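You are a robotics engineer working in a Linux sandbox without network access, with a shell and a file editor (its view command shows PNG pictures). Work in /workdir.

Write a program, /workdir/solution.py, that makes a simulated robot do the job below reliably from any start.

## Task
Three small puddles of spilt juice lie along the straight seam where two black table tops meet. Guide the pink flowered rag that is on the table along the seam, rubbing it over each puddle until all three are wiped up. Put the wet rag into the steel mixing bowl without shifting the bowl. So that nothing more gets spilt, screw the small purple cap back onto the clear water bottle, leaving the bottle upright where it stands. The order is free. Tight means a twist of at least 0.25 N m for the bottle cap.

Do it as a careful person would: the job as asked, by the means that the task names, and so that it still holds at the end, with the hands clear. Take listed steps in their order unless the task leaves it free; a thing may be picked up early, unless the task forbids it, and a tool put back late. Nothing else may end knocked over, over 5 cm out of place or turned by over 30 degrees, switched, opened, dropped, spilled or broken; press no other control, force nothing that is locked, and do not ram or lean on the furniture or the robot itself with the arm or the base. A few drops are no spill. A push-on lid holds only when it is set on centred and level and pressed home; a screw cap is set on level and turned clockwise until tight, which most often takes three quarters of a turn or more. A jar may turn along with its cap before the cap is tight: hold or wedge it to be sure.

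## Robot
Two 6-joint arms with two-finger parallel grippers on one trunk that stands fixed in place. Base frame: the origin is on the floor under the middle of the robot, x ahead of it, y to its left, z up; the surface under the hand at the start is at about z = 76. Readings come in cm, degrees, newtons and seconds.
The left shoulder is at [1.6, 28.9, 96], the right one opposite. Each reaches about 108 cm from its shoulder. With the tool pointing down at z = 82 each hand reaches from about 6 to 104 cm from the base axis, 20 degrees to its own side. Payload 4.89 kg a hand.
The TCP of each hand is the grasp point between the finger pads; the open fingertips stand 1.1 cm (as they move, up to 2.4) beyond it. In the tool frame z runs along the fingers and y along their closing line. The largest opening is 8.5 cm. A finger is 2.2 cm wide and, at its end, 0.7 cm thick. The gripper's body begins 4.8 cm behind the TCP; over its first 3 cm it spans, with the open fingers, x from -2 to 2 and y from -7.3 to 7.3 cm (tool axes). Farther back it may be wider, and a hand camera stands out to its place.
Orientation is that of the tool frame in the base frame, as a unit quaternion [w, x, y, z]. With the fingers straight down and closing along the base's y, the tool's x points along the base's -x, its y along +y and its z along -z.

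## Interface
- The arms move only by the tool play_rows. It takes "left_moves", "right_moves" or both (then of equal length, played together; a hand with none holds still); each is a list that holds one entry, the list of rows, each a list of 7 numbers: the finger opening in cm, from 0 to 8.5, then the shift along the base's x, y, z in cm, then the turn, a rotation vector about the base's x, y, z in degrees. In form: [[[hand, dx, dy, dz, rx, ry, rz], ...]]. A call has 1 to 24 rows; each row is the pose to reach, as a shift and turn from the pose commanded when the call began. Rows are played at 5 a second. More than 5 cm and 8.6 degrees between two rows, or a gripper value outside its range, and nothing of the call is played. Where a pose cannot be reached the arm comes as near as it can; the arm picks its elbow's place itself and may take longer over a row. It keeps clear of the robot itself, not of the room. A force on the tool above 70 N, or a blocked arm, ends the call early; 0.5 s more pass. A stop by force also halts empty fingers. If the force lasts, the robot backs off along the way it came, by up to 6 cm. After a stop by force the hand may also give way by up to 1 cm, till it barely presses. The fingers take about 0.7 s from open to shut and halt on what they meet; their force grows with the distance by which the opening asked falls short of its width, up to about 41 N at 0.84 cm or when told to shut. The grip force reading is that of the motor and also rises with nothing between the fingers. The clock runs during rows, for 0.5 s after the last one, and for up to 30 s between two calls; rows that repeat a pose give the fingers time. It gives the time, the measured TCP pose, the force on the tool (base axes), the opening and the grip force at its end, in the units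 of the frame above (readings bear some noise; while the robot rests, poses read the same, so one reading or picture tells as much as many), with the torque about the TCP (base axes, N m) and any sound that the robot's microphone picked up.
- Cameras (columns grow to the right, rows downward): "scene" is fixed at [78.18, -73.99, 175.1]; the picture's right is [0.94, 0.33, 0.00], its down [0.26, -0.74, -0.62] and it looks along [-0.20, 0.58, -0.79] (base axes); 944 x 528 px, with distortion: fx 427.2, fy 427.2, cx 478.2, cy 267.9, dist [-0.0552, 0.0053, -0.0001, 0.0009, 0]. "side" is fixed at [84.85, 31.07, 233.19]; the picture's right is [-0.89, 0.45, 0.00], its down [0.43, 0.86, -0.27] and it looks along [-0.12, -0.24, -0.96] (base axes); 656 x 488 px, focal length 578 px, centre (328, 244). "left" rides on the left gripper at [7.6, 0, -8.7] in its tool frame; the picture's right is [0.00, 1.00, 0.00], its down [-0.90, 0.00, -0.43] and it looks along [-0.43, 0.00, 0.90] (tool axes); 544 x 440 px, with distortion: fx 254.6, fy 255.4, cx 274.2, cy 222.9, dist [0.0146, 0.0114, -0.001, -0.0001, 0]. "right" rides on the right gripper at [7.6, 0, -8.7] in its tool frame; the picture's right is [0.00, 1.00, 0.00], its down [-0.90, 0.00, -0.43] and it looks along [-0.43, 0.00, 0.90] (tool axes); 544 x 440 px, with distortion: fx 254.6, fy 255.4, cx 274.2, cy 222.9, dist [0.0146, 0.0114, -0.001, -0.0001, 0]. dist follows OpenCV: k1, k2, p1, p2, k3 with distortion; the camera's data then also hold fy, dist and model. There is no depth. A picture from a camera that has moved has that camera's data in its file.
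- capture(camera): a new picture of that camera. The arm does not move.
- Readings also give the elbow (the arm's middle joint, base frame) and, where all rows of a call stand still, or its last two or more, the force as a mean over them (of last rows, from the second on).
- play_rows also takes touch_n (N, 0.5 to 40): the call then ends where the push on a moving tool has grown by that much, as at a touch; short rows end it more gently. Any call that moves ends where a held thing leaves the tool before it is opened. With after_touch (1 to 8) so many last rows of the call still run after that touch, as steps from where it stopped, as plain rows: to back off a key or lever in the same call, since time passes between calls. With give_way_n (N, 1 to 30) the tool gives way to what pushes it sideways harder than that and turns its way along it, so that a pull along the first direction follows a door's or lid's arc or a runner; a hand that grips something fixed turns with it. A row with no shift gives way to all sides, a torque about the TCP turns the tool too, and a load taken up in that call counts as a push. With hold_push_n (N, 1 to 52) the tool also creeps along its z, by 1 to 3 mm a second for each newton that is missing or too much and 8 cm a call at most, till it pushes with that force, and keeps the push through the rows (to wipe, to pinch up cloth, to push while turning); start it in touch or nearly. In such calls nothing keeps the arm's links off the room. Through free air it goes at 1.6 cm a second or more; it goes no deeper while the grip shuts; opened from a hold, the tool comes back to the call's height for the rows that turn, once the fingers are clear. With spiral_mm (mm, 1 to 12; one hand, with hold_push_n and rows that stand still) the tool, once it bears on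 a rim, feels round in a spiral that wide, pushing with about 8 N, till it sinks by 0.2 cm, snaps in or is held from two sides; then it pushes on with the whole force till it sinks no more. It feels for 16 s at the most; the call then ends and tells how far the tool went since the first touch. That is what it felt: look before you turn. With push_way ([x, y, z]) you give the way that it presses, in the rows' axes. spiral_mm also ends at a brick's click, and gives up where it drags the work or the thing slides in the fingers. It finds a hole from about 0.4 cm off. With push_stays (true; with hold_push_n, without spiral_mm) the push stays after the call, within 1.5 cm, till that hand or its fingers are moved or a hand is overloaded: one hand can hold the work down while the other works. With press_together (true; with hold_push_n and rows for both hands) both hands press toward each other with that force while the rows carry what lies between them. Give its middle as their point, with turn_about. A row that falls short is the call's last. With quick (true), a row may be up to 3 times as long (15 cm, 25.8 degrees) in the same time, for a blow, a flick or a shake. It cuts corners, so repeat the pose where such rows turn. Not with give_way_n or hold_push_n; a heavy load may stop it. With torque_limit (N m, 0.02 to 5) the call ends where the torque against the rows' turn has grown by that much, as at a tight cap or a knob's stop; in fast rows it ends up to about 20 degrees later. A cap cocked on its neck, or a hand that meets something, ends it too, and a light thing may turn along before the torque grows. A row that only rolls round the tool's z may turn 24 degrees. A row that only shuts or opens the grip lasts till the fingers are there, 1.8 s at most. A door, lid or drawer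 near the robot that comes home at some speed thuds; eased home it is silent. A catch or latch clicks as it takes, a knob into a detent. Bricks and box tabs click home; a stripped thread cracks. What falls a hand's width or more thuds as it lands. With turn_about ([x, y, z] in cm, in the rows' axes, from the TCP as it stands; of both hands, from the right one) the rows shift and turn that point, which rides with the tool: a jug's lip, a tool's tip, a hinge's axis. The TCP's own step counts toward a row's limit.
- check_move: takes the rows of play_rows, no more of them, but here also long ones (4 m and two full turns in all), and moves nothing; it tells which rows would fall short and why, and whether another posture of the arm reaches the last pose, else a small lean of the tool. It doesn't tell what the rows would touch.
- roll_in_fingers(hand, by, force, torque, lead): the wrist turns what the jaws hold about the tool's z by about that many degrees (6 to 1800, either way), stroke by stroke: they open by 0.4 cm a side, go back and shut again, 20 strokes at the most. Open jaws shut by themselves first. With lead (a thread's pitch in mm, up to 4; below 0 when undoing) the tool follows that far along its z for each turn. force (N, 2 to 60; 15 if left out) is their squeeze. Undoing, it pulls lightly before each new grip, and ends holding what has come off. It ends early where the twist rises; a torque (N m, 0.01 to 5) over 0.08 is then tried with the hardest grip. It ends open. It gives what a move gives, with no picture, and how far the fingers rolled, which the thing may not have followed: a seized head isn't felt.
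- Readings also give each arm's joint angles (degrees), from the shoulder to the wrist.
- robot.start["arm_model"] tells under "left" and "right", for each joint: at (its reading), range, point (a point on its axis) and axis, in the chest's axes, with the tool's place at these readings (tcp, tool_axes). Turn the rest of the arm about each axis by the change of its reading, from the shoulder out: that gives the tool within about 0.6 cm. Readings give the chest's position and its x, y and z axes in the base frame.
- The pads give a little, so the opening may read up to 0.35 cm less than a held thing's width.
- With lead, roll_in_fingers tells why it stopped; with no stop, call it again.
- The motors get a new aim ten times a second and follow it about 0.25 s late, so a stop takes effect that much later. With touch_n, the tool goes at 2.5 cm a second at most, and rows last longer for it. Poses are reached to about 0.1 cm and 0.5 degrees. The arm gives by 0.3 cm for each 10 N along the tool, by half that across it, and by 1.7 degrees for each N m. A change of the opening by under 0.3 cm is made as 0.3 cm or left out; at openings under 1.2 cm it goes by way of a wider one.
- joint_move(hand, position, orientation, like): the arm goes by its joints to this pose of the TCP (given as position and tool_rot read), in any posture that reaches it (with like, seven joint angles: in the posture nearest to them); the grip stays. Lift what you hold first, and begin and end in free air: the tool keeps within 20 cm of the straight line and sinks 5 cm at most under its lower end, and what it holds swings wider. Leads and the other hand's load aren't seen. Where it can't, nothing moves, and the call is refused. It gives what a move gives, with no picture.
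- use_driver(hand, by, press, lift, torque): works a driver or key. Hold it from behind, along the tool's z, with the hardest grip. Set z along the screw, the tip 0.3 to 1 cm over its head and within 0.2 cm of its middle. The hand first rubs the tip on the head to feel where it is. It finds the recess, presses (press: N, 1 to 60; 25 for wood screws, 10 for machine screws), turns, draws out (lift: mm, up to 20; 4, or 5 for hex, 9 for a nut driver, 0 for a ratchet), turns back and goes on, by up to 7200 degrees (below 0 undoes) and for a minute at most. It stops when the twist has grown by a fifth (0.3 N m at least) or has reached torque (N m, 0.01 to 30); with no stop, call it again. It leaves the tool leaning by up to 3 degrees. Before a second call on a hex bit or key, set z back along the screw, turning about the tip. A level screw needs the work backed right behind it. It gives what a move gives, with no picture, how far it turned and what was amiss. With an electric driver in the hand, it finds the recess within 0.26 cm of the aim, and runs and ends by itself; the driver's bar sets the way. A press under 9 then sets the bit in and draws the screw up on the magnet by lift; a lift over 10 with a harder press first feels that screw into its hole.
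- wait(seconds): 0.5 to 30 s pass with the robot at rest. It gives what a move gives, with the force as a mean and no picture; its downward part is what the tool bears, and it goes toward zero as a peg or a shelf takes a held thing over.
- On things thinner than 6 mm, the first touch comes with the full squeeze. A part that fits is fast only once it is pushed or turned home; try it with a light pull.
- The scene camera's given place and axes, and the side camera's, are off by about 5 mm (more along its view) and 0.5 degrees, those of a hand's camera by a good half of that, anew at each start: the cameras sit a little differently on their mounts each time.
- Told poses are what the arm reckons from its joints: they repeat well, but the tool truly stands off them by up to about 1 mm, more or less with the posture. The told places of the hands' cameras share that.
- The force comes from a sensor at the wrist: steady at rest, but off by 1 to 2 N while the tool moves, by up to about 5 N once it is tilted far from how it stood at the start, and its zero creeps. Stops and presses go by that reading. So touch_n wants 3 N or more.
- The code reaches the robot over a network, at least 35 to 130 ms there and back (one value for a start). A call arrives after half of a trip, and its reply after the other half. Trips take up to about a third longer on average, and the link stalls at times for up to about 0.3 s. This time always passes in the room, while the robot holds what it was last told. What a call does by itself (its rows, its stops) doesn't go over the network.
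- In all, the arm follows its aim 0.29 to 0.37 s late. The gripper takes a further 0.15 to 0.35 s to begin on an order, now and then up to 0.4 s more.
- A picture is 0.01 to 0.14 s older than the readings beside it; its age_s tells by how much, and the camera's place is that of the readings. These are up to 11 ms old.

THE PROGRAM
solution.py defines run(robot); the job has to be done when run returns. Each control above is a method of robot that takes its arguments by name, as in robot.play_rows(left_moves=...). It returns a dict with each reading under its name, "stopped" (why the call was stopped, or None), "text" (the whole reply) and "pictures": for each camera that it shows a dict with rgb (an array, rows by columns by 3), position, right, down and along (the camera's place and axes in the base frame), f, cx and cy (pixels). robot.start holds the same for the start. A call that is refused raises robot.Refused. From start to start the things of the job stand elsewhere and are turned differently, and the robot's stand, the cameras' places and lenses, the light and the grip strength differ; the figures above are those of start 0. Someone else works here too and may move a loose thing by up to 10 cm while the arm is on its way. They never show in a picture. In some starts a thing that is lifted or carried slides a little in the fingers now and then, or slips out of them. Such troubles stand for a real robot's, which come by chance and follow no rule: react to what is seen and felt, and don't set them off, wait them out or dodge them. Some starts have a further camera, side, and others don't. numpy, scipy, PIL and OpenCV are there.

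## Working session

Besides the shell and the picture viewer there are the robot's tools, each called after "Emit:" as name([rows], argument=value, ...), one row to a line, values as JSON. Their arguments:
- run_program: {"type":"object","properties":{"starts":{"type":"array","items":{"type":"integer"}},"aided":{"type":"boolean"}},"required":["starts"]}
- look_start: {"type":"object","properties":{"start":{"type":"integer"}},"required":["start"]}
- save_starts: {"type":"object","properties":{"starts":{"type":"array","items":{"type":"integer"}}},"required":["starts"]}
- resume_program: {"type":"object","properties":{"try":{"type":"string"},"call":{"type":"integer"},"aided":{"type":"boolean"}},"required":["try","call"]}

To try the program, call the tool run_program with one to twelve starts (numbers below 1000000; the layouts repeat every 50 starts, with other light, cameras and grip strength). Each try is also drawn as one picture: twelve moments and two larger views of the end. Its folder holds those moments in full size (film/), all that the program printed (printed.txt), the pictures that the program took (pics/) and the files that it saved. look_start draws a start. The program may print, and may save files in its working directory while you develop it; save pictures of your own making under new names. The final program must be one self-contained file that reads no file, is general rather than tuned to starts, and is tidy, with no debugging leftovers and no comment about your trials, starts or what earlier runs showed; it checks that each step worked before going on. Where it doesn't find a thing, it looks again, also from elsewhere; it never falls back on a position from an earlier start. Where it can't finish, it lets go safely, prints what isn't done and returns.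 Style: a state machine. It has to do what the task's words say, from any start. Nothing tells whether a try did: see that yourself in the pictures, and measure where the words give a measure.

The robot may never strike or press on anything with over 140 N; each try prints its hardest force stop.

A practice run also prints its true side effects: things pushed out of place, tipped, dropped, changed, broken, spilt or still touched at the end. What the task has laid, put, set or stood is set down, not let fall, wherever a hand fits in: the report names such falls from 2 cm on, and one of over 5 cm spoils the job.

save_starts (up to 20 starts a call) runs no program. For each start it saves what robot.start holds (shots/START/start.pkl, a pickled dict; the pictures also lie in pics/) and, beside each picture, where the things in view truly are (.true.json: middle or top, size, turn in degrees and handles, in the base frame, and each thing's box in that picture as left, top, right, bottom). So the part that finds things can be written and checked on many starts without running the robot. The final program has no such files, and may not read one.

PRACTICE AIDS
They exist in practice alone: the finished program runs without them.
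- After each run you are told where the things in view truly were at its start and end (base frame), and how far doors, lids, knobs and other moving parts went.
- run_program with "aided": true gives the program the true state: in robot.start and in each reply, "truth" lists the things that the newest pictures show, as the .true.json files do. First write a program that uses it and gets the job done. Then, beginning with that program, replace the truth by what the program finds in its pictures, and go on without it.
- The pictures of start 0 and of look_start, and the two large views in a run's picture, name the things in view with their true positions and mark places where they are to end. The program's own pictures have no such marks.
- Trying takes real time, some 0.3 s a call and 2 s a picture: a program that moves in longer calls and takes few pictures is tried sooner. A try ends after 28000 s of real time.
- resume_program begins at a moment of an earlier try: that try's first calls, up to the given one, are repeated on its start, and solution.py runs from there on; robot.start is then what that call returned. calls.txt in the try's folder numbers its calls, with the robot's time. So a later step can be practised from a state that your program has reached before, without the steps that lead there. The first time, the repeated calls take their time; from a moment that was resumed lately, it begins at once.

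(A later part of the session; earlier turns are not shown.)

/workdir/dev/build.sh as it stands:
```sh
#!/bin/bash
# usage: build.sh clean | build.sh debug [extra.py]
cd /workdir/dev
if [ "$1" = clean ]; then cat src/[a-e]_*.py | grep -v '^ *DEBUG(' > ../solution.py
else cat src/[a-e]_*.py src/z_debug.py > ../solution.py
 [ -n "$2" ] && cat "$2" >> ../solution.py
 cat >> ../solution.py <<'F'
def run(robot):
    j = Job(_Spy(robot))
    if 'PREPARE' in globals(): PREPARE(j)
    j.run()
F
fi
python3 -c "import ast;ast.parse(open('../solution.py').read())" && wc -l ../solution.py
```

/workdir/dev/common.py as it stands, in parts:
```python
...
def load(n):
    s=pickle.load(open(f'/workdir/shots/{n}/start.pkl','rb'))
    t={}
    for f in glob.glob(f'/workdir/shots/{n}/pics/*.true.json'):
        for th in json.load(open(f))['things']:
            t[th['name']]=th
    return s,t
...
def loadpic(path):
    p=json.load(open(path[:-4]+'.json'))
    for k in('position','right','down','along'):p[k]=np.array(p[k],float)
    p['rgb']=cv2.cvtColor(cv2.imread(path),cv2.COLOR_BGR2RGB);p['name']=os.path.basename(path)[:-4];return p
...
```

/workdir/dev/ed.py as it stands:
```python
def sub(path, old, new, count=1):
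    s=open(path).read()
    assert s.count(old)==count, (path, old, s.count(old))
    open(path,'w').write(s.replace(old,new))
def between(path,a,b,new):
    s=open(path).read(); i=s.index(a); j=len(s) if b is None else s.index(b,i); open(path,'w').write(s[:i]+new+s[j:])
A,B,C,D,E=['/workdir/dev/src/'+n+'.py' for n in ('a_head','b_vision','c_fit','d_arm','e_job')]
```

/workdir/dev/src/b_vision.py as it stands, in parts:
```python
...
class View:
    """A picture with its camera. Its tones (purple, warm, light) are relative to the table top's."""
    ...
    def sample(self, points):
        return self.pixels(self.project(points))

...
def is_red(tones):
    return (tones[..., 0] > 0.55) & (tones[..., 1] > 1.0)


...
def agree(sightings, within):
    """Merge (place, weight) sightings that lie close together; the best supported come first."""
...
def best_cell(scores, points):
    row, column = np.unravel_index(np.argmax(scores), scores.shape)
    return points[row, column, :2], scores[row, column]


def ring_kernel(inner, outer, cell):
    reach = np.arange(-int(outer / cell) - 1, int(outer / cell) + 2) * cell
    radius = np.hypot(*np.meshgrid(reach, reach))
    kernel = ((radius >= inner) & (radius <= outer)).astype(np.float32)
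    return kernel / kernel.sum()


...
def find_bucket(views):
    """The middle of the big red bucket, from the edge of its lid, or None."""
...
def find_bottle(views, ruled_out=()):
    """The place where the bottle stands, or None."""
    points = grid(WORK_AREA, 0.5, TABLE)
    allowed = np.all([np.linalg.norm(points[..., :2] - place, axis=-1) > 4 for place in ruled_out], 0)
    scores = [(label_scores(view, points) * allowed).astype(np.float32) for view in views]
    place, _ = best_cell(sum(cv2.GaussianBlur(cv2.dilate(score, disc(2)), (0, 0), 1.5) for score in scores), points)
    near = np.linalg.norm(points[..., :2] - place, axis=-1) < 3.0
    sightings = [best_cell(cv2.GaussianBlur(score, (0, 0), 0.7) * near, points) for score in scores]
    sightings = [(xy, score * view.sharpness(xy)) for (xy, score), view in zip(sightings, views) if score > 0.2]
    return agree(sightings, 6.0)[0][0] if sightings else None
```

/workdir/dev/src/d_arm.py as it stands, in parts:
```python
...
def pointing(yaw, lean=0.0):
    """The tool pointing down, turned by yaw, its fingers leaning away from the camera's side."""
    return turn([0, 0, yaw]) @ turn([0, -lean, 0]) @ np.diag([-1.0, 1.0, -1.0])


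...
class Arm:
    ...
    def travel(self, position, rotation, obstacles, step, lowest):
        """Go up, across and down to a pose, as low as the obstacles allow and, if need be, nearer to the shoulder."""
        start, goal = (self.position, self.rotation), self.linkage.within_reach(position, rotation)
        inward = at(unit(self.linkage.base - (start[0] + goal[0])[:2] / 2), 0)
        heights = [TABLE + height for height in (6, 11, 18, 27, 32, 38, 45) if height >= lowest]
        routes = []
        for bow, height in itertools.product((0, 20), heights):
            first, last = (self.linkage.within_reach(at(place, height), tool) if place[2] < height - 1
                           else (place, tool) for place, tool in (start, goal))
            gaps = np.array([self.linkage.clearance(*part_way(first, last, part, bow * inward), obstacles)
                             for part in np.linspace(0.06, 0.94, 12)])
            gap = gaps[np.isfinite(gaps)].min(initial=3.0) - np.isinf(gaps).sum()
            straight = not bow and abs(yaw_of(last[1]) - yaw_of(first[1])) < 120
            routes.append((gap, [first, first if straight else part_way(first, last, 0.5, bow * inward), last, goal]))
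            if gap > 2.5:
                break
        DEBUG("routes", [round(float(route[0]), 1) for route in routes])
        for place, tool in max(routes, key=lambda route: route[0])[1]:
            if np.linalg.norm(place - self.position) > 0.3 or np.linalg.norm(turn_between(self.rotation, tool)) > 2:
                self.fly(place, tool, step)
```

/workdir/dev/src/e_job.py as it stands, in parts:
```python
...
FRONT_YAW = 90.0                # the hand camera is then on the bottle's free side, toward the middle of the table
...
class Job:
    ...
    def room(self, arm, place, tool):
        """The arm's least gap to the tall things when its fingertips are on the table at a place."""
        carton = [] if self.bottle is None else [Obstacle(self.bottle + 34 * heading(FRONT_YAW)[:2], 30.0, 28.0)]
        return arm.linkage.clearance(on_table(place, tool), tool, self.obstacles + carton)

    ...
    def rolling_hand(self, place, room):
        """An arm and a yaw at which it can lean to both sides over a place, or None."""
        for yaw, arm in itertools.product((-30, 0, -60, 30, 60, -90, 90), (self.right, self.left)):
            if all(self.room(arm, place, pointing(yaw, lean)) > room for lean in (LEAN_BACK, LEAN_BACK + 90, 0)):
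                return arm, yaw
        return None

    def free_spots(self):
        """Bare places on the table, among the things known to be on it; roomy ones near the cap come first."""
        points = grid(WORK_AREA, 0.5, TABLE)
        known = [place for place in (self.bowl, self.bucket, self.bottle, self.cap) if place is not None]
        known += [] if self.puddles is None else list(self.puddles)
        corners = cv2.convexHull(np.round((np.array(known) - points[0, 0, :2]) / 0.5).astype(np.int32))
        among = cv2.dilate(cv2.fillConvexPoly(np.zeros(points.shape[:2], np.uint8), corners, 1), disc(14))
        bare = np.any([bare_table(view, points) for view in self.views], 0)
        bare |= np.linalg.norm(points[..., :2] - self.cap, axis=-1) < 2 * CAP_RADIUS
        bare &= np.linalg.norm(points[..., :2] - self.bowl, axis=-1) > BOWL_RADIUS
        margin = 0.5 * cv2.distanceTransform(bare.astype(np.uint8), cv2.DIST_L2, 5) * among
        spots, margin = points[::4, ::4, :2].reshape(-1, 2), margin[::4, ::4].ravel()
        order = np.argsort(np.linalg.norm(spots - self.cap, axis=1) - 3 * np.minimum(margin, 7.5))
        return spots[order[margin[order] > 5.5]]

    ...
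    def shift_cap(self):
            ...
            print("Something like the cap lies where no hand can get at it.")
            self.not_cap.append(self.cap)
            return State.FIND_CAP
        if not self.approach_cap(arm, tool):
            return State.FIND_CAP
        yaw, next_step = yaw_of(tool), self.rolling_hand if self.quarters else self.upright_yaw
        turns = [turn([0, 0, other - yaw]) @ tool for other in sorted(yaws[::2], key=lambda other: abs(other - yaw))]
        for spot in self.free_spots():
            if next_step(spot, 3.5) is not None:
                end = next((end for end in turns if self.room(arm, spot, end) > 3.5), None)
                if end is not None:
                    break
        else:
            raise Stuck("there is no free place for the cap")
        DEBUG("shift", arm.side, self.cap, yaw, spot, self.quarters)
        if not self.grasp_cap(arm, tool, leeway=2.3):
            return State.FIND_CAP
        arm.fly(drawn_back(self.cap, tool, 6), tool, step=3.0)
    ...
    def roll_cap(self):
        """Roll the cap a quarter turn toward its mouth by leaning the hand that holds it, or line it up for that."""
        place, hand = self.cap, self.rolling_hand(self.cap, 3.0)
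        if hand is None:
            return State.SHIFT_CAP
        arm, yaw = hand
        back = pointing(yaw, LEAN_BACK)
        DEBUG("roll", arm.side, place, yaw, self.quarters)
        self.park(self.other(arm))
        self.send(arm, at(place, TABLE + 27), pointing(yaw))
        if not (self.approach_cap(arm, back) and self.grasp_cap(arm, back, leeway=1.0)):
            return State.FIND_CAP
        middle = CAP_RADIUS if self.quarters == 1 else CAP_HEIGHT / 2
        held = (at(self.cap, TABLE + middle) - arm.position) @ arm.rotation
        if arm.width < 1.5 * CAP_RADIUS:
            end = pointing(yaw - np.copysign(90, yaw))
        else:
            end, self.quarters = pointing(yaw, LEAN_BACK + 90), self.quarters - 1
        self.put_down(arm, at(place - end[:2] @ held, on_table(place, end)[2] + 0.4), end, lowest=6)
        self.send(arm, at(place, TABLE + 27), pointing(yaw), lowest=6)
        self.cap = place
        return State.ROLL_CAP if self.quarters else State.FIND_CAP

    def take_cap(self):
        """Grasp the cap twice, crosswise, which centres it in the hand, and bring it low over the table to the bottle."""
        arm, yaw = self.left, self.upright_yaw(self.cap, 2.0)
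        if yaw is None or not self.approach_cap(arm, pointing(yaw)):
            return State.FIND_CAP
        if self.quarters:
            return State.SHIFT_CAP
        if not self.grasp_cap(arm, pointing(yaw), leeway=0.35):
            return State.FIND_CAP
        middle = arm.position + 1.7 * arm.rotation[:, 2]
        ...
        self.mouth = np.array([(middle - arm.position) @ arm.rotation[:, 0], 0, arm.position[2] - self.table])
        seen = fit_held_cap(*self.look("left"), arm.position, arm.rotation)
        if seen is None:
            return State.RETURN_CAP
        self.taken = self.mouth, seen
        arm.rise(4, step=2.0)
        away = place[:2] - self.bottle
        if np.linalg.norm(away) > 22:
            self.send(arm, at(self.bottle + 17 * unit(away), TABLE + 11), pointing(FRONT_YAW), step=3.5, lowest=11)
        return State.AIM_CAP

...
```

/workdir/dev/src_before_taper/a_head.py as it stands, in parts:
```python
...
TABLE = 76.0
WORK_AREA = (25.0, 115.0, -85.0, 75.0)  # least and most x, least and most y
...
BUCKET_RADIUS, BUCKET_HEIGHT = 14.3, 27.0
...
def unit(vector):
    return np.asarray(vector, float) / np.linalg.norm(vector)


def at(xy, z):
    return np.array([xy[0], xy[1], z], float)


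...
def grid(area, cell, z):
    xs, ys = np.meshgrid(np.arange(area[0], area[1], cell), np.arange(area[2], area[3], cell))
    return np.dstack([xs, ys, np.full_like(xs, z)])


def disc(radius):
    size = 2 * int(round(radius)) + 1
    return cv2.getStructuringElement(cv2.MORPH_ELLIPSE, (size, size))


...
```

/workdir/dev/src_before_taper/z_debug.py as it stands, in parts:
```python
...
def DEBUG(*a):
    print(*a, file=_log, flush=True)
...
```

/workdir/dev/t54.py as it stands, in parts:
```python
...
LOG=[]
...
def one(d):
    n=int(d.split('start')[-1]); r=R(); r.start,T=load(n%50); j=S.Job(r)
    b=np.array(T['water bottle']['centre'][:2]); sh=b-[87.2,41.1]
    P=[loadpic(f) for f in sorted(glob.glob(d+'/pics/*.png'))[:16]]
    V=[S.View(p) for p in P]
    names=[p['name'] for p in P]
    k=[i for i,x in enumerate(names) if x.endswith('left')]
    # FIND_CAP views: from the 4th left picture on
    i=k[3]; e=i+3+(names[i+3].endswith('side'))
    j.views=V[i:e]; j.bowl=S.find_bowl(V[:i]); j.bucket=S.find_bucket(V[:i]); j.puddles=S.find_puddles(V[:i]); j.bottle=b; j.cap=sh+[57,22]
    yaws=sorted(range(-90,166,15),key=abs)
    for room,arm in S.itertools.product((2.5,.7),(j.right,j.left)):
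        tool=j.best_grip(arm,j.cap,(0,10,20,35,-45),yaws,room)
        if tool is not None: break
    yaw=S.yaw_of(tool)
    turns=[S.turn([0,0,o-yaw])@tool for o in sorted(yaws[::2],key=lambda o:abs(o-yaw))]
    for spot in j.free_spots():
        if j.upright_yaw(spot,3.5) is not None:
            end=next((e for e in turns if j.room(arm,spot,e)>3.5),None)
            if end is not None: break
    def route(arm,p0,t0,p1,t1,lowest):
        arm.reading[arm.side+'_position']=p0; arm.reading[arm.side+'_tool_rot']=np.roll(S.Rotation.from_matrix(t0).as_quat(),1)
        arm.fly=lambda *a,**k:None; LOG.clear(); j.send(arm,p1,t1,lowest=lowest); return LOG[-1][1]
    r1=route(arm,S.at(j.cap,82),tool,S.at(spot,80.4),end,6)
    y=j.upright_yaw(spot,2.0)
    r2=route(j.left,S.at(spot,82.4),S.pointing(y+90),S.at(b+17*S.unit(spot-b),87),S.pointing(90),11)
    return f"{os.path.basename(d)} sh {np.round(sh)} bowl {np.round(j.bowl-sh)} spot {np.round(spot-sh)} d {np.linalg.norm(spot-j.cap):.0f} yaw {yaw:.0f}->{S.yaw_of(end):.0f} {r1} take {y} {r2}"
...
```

View /tmp/spots.png

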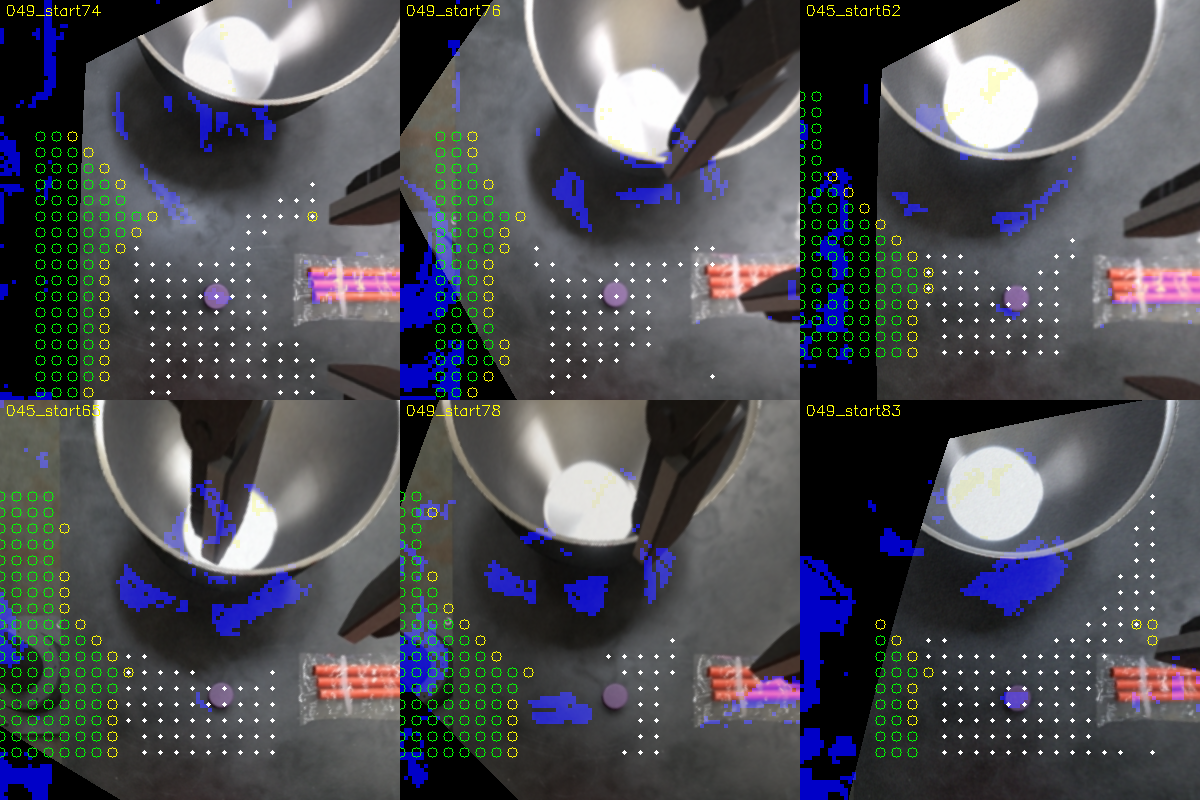

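```bash
cd /workdir/dev && cat > t56.py <<'F'
from t54 import *
def err(d):
    n=int(d.split('start')[-1]); _,T=load(n%50)
    sh=np.array(T['water bottle']['centre'][:2])-[87.2,41.1]
    P=[loadpic(f) for f in sorted(glob.glob(d+'/pics/*.png'))[:12]]
    V=[S.View(p) for p in P]; names=[p['name'] for p in P]
    k=[i for i,x in enumerate(names) if x.endswith('left')]
    V=V[:k[2]]
    f=lambda vs:(lambda b:None if b is None else np.round(b-sh-[55.6,50.3],1).tolist())(S.find_bucket(vs))
    return os.path.basename(d),f(V),[(nm[4:6],f([v])) for nm,v in zip(names,V) if f([v])]
from multiprocessing import Pool
with Pool(2) as p:
    for l in p.imap(err,sorted(glob.glob('/workdir/runs/04[059]_start*'))): print(*l)
F
python3 t56.py
```

```text
040_start50 [0.9, -0.3] [('sc', [1.9, -0.8]), ('si', [-0.1, 0.7]), ('le', [-0.1, 0.2]), ('sc', [1.9, -0.8])]
040_start51 [-0.6, -0.8] [('sc', [-0.6, -0.8]), ('si', [0.4, 0.2]), ('le', [-0.6, 0.2]), ('sc', [-0.6, -0.8])]
040_start52 [-0.1, -0.3] [('sc', [0.4, -0.3]), ('si', [0.9, -0.8]), ('le', [-0.6, -0.3]), ('sc', [-0.1, -0.3])]
040_start53 [0.4, -0.8] [('sc', [0.4, -4.8]), ('si', [0.9, -0.8]), ('le', [-0.1, 0.2]), ('sc', [-0.1, -4.3])]
040_start54 [0.4, -0.3] [('sc', [1.9, -2.3]), ('si', [0.4, -0.3]), ('le', [-0.6, -0.3]), ('sc', [1.9, -2.3])]
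040_start55 [1.4, -0.3] [('sc', [1.4, -0.8]), ('le', [-0.1, -0.3]), ('sc', [1.4, -0.3])]
040_start56 [-0.6, -0.8] [('sc', [-1.1, -0.8]), ('si', [-0.6, -0.8]), ('le', [0.4, 0.2]), ('sc', [-1.1, -0.8])]
040_start57 [-0.1, 0.2] [('sc', [0.4, 0.7]), ('si', [-0.6, -0.3]), ('le', [-0.1, -0.8]), ('sc', [-0.1, 1.2])]
040_start58 [-0.1, 0.7] [('sc', [0.4, 0.7]), ('si', [-0.1, 0.2]), ('le', [-0.6, -0.3]), ('sc', [0.4, 0.7])]
040_start59 [-0.1, 0.2] [('sc', [-1.1, 1.2]), ('si', [0.4, 0.2]), ('le', [-0.1, -0.3]), ('sc', [-1.1, 1.2])]
040_start60 [-0.1, 0.2] [('sc', [0.4, -0.3]), ('si', [-0.1, 0.2]), ('le', [-0.1, -0.3]), ('sc', [0.4, -0.3])]
040_start61 [0.4, -0.8] [('sc', [2.4, -5.3]), ('si', [0.4, -0.8]), ('le', [-0.6, 0.2]), ('sc', [2.4, -5.3])]
045_start62 [-0.1, 0.2] [('sc', [-1.1, 0.7]), ('si', [-0.1, 0.2]), ('le', [0.4, 0.2]), ('sc', [-1.1, 0.7])]
045_start63 [-0.6, -0.8] [('sc', [-0.6, -0.8]), ('si', [-0.6, -0.3]), ('le', [-0.1, 0.2]), ('sc', [-0.6, -0.8])]
045_start64 [-0.1, -0.8] [('si', [-0.1, -0.8]), ('le', [-0.1, 0.2]), ('sc', [1.4, -4.3])]
045_start65 [-0.1, -0.3] [('sc', [-0.1, 0.2]), ('si', [-0.6, -0.3]), ('le', [-0.6, -0.3]), ('sc', [-0.1, 0.2])]
045_start66 [-0.1, -0.8] [('sc', [-1.1, -0.8]), ('si', [-0.1, -0.3]), ('le', [-0.1, -0.3]), ('sc', [-1.1, -0.8])]
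045_start67 [0.4, 0.2] [('sc', [0.9, -2.3]), ('si', [0.4, 0.2]), ('le', [-0.1, 0.2]), ('sc', [0.9, -2.3])]
045_start68 [-0.6, -0.3] [('le', [-0.1, -0.8]), ('sc', [-1.1, -0.3]), ('si', [-0.6, 0.2]), ('le', [-0.1, -0.3]), ('sc', [-1.1, -0.3])]
045_start69 [-0.6, 0.2] [('sc', [-0.6, 0.2]), ('le', [0.4, 0.2]), ('sc', [-0.6, 0.2])]
045_start70 [-0.1, 0.2] [('sc', [0.4, 0.7]), ('si', [-0.1, 0.2]), ('le', [0.4, 0.2]), ('sc', [0.4, 0.7])]
045_start71 [2.9, -3.3] [('sc', [2.9, -3.3]), ('si', [-0.6, 1.2]), ('sc', [2.9, -3.3])]
045_start72 [-0.6, -0.3] [('sc', [-1.1, -0.3]), ('si', [0.4, 0.2]), ('le', [-0.6, -0.3]), ('sc', [-1.1, -0.3])]
045_start73 [-0.1, -0.3] [('si', [-0.1, -0.3]), ('le', [-0.6, -0.3])]
049_start74 [0.9, -0.8] [('sc', [0.9, -0.8]), ('le', [-0.1, -0.3]), ('sc', [0.9, -0.8])]
049_start75 [0.4, -0.3] [('sc', [0.4, -0.3]), ('si', [0.9, -1.3]), ('le', [-0.1, 0.2]), ('sc', [0.4, -0.3])]
049_start76 [1.4, -3.8] [('sc', [1.4, -4.3]), ('si', [0.9, -0.3]), ('le', [-0.1, 0.2]), ('sc', [1.4, -4.3])]
049_start77 [0.4, -0.3] [('sc', [-0.1, 0.2]), ('si', [0.4, -0.3]), ('le', [-0.1, -0.8]), ('sc', [-0.1, 0.2])]
049_start78 [-0.1, -0.3] [('sc', [-1.1, 2.2]), ('si', [-0.6, -0.3]), ('le', [-0.1, 0.2]), ('sc', [-1.1, 2.2])]
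049_start79 [-0.1, -0.3] [('sc', [-0.1, -0.8]), ('si', [-0.1, -0.3]), ('le', [0.4, 0.2]), ('sc', [-0.1, -0.8])]
049_start80 [0.4, 0.2] [('sc', [0.9, 0.2]), ('si', [-0.1, -0.8]), ('le', [-0.6, 0.2]), ('sc', [0.9, 0.2])]
049_start81 [-0.1, -0.3] [('sc', [-0.1, -0.3]), ('si', [-0.1, 0.7]), ('le', [-1.1, 0.2]), ('sc', [-0.1, -0.3])]
049_start82 [-0.6, -0.3] [('sc', [-0.1, -0.8]), ('si', [-0.1, -0.3]), ('le', [-0.6, -0.3]), ('sc', [-0.1, -0.8])]
049_start83 [0.4, 0.2] [('sc', [0.4, 0.7]), ('si', [-0.1, -0.8]), ('le', [-0.6, -0.3]), ('sc', [0.4, 0.7])]
049_start84 [-0.1, -1.8] [('sc', [0.4, -2.3]), ('si', [-0.1, -0.3]), ('le', [-1.6, 1.2]), ('sc', [0.4, -2.3])]
049_start85 [-0.1, -0.3] [('sc', [-1.1, -0.8]), ('si', [-0.1, 0.2]), ('le', [-0.1, 0.2]), ('sc', [-1.1, -0.8])]
```

```bash
cd /workdir/dev && python3 - <<'F'
from ed import *
between(B,"def find_bucket(views):","def cap_sightings",'''def find_bucket(views):
    """The middle of the big red bucket, from the edge of its lid, or None. Views from above count most."""
    points = grid(WORK_AREA, 0.5, TABLE + BUCKET_HEIGHT - 0.7)
    sightings = []
    for view in views:
        tones = view.sample(points)
        red = is_red(tones).astype(np.float32)
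        other = np.isfinite(tones[..., 0]).astype(np.float32) - red
        lid, edge, beyond = (cv2.filter2D(image, -1, ring_kernel(inner, outer, 0.5), borderType=cv2.BORDER_CONSTANT)
                             for image, inner, outer in ((red - 3 * other, 0, BUCKET_RADIUS),
                                                         (red, BUCKET_RADIUS - 2, BUCKET_RADIUS),
                                                         (red, BUCKET_RADIUS, BUCKET_RADIUS + 2)))
        place, score = best_cell(edge - beyond + 0.3 * lid, points)
        DEBUG("bucket", place, score, unit(view.origin - at(place, TABLE + BUCKET_HEIGHT))[2])
        if score > 0.3:
            sightings.append((place, score * unit(view.origin - at(place, TABLE + BUCKET_HEIGHT))[2] ** 2))
    return agree(sightings, 8.0)[0][0] if sightings else None


''')
F
./build.sh debug; cat > t56.py <<'F'
from t54 import *
def err(d):
    n=int(d.split('start')[-1]); _,T=load(n%50)
    sh=np.array(T['water bottle']['centre'][:2])-[87.2,41.1]
    P=[loadpic(f) for f in sorted(glob.glob(d+'/pics/*.png'))[:12]]
    V=[S.View(p) for p in P]; names=[p['name'] for p in P]
    k=[i for i,x in enumerate(names) if x.endswith('left')]
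    f=lambda vs:(lambda b:None if b is None else np.round(b-sh-[55.6,50.3],1).tolist())(S.find_bucket(vs))
    a=f(V[:k[1]]); LOG.clear(); b=f(V[:k[2]])
    return os.path.basename(d),a,b,[(nm[4:6],np.round(l[1]-sh-[55.6,50.3]).tolist(),round(float(l[2]),2),round(float(l[3]),2)) for nm,l in zip(names,LOG) if l[2]>0.15] if b is None or np.linalg.norm(b)>1.0 else ''
def err0(n):
    s,T=load(n); sh=np.array(T['water bottle']['centre'][:2])-[87.2,41.1]
    b=S.find_bucket([S.View(p) for p in s['pictures'].values()])
    return None if b is None else round(float(np.linalg.norm(b-sh-[55.6,50.3])),1)
from multiprocessing import Pool
with Pool(2) as p:
    for l in p.imap(err,sorted(glob.glob('/workdir/runs/04[059]_start*'))): print(*l)
    print(p.map(err0,range(50)))
F
python3 t56.py
```

```text
1443 ../solution.py
040_start50 [0.4, 0.3] [0.4, 0.1] 
040_start51 [0.3, 0.1] [0.1, 0.1] 
040_start52 [0.9, -0.8] [0.6, -0.7] 
040_start53 [0.9, -0.8] [0.6, -0.6] 
040_start54 [0.5, -0.5] [0.5, -0.6] 
040_start55 [1.4, -0.8] [0.6, -0.4] 
040_start56 [-0.6, -0.8] [-0.6, -0.7] 
040_start57 [-0.5, -0.2] [-0.4, -0.3] 
040_start58 [-0.1, 0.2] [-0.0, 0.3] 
040_start59 [0.2, 0.3] [0.0, 0.4] 
040_start60 [-0.0, 0.1] [0.0, 0.0] 
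040_start61 [0.4, -0.9] [0.0, -0.5] 
045_start62 [-0.4, 0.3] [-0.5, 0.4] 
045_start63 [-0.6, -0.4] [-0.5, -0.3] 
045_start64 [-0.1, -0.8] [-0.1, -0.5] 
045_start65 [-0.6, -0.3] [-0.6, -0.3] 
045_start66 [-0.5, -0.5] [-0.7, -0.6] 
045_start67 [0.4, 0.0] [0.4, -0.1] 
045_start68 [-0.6, 0.1] [-0.6, 0.1] 
045_start69 [-0.6, 0.2] [0.1, 0.2] 
045_start70 [0.2, 0.5] [0.3, 0.5] 
045_start71 [-0.3, 0.9] [-0.1, 0.5] 
045_start72 [0.4, 0.2] [0.3, 0.1] 
045_start73 [-0.1, -0.3] [-0.3, -0.3] 
049_start74 [0.9, -0.8] [0.7, -0.7] 
049_start75 [0.8, -1.2] [0.7, -1.0] [('le', [-8.0, -5.0], 0.33, 0.57), ('sc', [0.0, -0.0], 0.97, 0.52), ('si', [1.0, -1.0], 0.91, 0.91), ('le', [-0.0, 0.0], 0.63, 0.7), ('sc', [0.0, -0.0], 0.97, 0.52)]
049_start76 [0.9, -0.3] [0.7, -0.3] 
049_start77 [0.3, -0.2] [0.2, -0.2] 
049_start78 [-0.6, -0.2] [-0.6, -0.0] 
049_start79 [-0.1, -0.3] [-0.0, -0.3] 
049_start80 [0.6, -0.1] [0.6, 0.0] 
049_start81 [-0.1, 0.5] [-0.3, 0.4] 
049_start82 [-0.1, -0.4] [-0.2, -0.4] 
049_start83 [-0.0, -0.6] [-0.1, -0.5] 
049_start84 [-0.2, -0.4] [-0.3, -0.2] 
049_start85 [-0.7, -0.3] [-0.8, -0.4] 
[0.7, 0.6, 0.7, 1.0, 1.1, 0.9, 0.3, 1.1, 0.4, 1.0, 1.2, 0.1, 0.4, 0.2, 0.4, 1.4, 0.6, 0.9, 1.3, 0.6, 0.5, 0.1, 0.5, 0.2, 1.1, 0.3, 0.8, 0.7, 0.3, 0.3, 1.2, 0.9, 0.7, 0.9, 0.5, 0.7, 0.8, 1.3, 1.4, 1.5, 1.0, 1.1, 0.6, 0.0, 1.5, 0.6, 0.7, 0.9, 0.4, 0.7]
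```

```bash
cd /workdir/dev && python3 - <<'F'
from ed import *
sub(B,'''        DEBUG("bucket", place, score, unit(view.origin - at(place, TABLE + BUCKET_HEIGHT))[2])
''','')
sub(B,"agree(sightings, 8.0)[0][0]","agree(sightings, 6.0)[0][0]")
sub(E,"corners, 1), disc(14))","corners, 1), disc(17))")
sub(E,"return spots[order[margin[order] > 5.5]]","return spots[order[margin[order] > 4.5]]")
sub(E,"if next_step(spot, 3.5) is not None:","if next_step(spot, 3.0) is not None:")
sub(E,"if self.room(arm, spot, end) > 3.5), None)","if self.room(arm, spot, end) > 3.0), None)")
sub(E,"self.rolling_hand(self.cap, 3.0)","self.rolling_hand(self.cap, 2.5)")
sub(D,"(6, 11, 18, 27, 32, 38, 45)","(6, 13, 19, 27, 32, 38, 45)")
sub(E,"TABLE + 11), pointing(FRONT_YAW), step=3.5, lowest=11)","TABLE + 13), pointing(FRONT_YAW), step=3.5, lowest=13)")
F
./build.sh debug; sed -i 's/spot,3.5/spot,3.0/; s/e)>3.5/e)>3.0/; s/(spot-b),87),S.pointing(90),11/(spot-b),89),S.pointing(90),13/' t54.py; python3 t54.py
```

```text
1442 ../solution.py
040_start50 sh [ 0. -5.] bowl [61. -6.] spot [47. 14.] d 13 yaw -0->-0 [3.0] take -45 [3.0]
040_start51 sh [0. 0.] bowl [63. -6.] spot [51. 13.] d 11 yaw -0->-0 [3.0] take -45 [3.0]
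040_start52 sh [0. 0.] bowl [63. -8.] spot [49. 13.] d 12 yaw -0->-0 [3.0] take 0 [3.0]
040_start53 sh [-5. -5.] bowl [59. -7.] spot [46. 12.] d 15 yaw -0->-0 [3.0] take -45 [3.0]
040_start54 sh [0. 0.] bowl [ 71. -11.] spot [55. 11.] d 11 yaw -0->-0 [3.0] take 0 [3.0]
040_start55 sh [0. 0.] bowl [ 66. -12.] spot [55. 11.] d 11 yaw -0->-0 [3.0] take 0 [3.0]
040_start56 sh [5. 0.] bowl [61. -0.] spot [44. 19.] d 13 yaw -45->0 [3.0] take 0 [2.9]
040_start57 sh [0. 5.] bowl [57. -9.] spot [51. 14.] d 10 yaw -0->-0 [3.0] take -45 [3.0]
040_start58 sh [5. 5.] bowl [60. -5.] spot [48. 20.] d 9 yaw -0->-0 [3.0] take 0 [3.0]
040_start59 sh [5. 5.] bowl [56. -5.] spot [48. 20.] d 9 yaw -0->-0 [3.0] take 0 [3.0]
040_start60 sh [ 5. -5.] bowl [62. -4.] spot [46. 14.] d 14 yaw -0->-0 [3.0] take 0 [3.0]
040_start61 sh [ 0. -5.] bowl [ 51. -10.] spot [63. 10.] d 13 yaw -0->-0 [3.0] take -90 [3.0]
045_start62 sh [5. 0.] bowl [54. -2.] spot [44. 23.] d 13 yaw 15->15 [3.0] take 0 [2.0, 2.0, 3.0]
045_start63 sh [5. 0.] bowl [65. -9.] spot [56. 11.] d 11 yaw -0->-0 [3.0] take -45 [3.0]
045_start64 sh [-5. -5.] bowl [ 71. -13.] spot [56. 10.] d 12 yaw -0->-0 [3.0] take 0 [3.0]
045_start65 sh [5. 0.] bowl [58.  1.] spot [44. 21.] d 13 yaw -60->-0 [3.0] take 0 [2.4, 2.2, 3.0]
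045_start66 sh [0. 0.] bowl [ 59. -15.] spot [53. 11.] d 12 yaw -0->-0 [3.0] take 0 [3.0]
045_start67 sh [5. 0.] bowl [56. -8.] spot [48. 15.] d 11 yaw -0->-0 [3.0] take -45 [3.0]
045_start68 sh [0. 5.] bowl [51. -2.] spot [47. 20.] d 10 yaw -0->-0 [2.8] take -45 [3.0]
045_start69 sh [0. 5.] bowl [66. -6.] spot [53. 14.] d 9 yaw -0->-0 [3.0] take -45 [3.0]
045_start70 sh [-5. -5.] bowl [ 56. -13.] spot [56. 10.] d 12 yaw -0->-0 [3.0] take -90 [3.0]
045_start71 sh [5. 0.] bowl [52. -2.] spot [72. 13.] d 17 yaw 15->-0 [3.0] take -90 [3.0]
045_start72 sh [0. 5.] bowl [ 69. -12.] spot [53. 14.] d 9 yaw -0->-0 [3.0] take 0 [3.0]
045_start73 sh [-5.  0.] bowl [ 63. -11.] spot [54. 11.] d 11 yaw -0->-0 [3.0] take -45 [3.0]
049_start74 sh [ 0. -5.] bowl [59. -7.] spot [45. 14.] d 14 yaw -0->-0 [3.0] take 0 [3.0]
049_start75 sh [ 5. -5.] bowl [ 52. -10.] spot [48. 12.] d 13 yaw -0->-0 [3.0] take -45 [3.0]
049_start76 sh [ 0. -5.] bowl [60. -1.] spot [45. 14.] d 14 yaw -45->0 [3.0] take -45 [3.0]
049_start77 sh [0. 5.] bowl [ 64. -15.] spot [49. 16.] d 10 yaw -0->-0 [3.0] take 0 [3.0]
049_start78 sh [5. 0.] bowl [54. -1.] spot [78. -1.] d 31 yaw -60->45 [-1.7, 1.1, 3.0] take 45 [3.0]
049_start79 sh [0. 5.] bowl [64. -3.] spot [49. 16.] d 10 yaw -0->-0 [3.0] take 0 [3.0]
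049_start80 sh [5. 0.] bowl [ 60. -10.] spot [52. 13.] d 10 yaw -0->-0 [3.0] take -45 [3.0]
049_start81 sh [ 5. -5.] bowl [ 57. -10.] spot [48. 14.] d 12 yaw -0->-0 [3.0] take -45 [3.0]
049_start82 sh [0. 0.] bowl [58. -8.] spot [49. 13.] d 12 yaw -0->-0 [3.0] take -45 [3.0]
049_start83 sh [-5.  0.] bowl [54. -3.] spot [74. 13.] d 19 yaw 15->-0 [3.0] take -90 [3.0]
049_start84 sh [ 5. -5.] bowl [ 62. -13.] spot [56. 10.] d 12 yaw -0->-0 [3.0] take -45 [3.0]
049_start85 sh [ 5. -5.] bowl [65. -4.] spot [48. 12.] d 13 yaw -0->-0 [3.0] take 0 [3.0]
```

```bash
cd /workdir/dev && python3 - <<'F'
from ed import *
sub(E,'''"""Grasp the cap twice, crosswise, which centres it in the hand, and bring it low over the table to the bottle."""''','''"""Grasp the cap twice, crosswise, which centres it in the hand, and carry it low toward the bottle."""''')
F
./build.sh debug; awk 'length>120{print FILENAME": "FNR}' src/[a-e]*.py
```

```text
1442 ../solution.py
```

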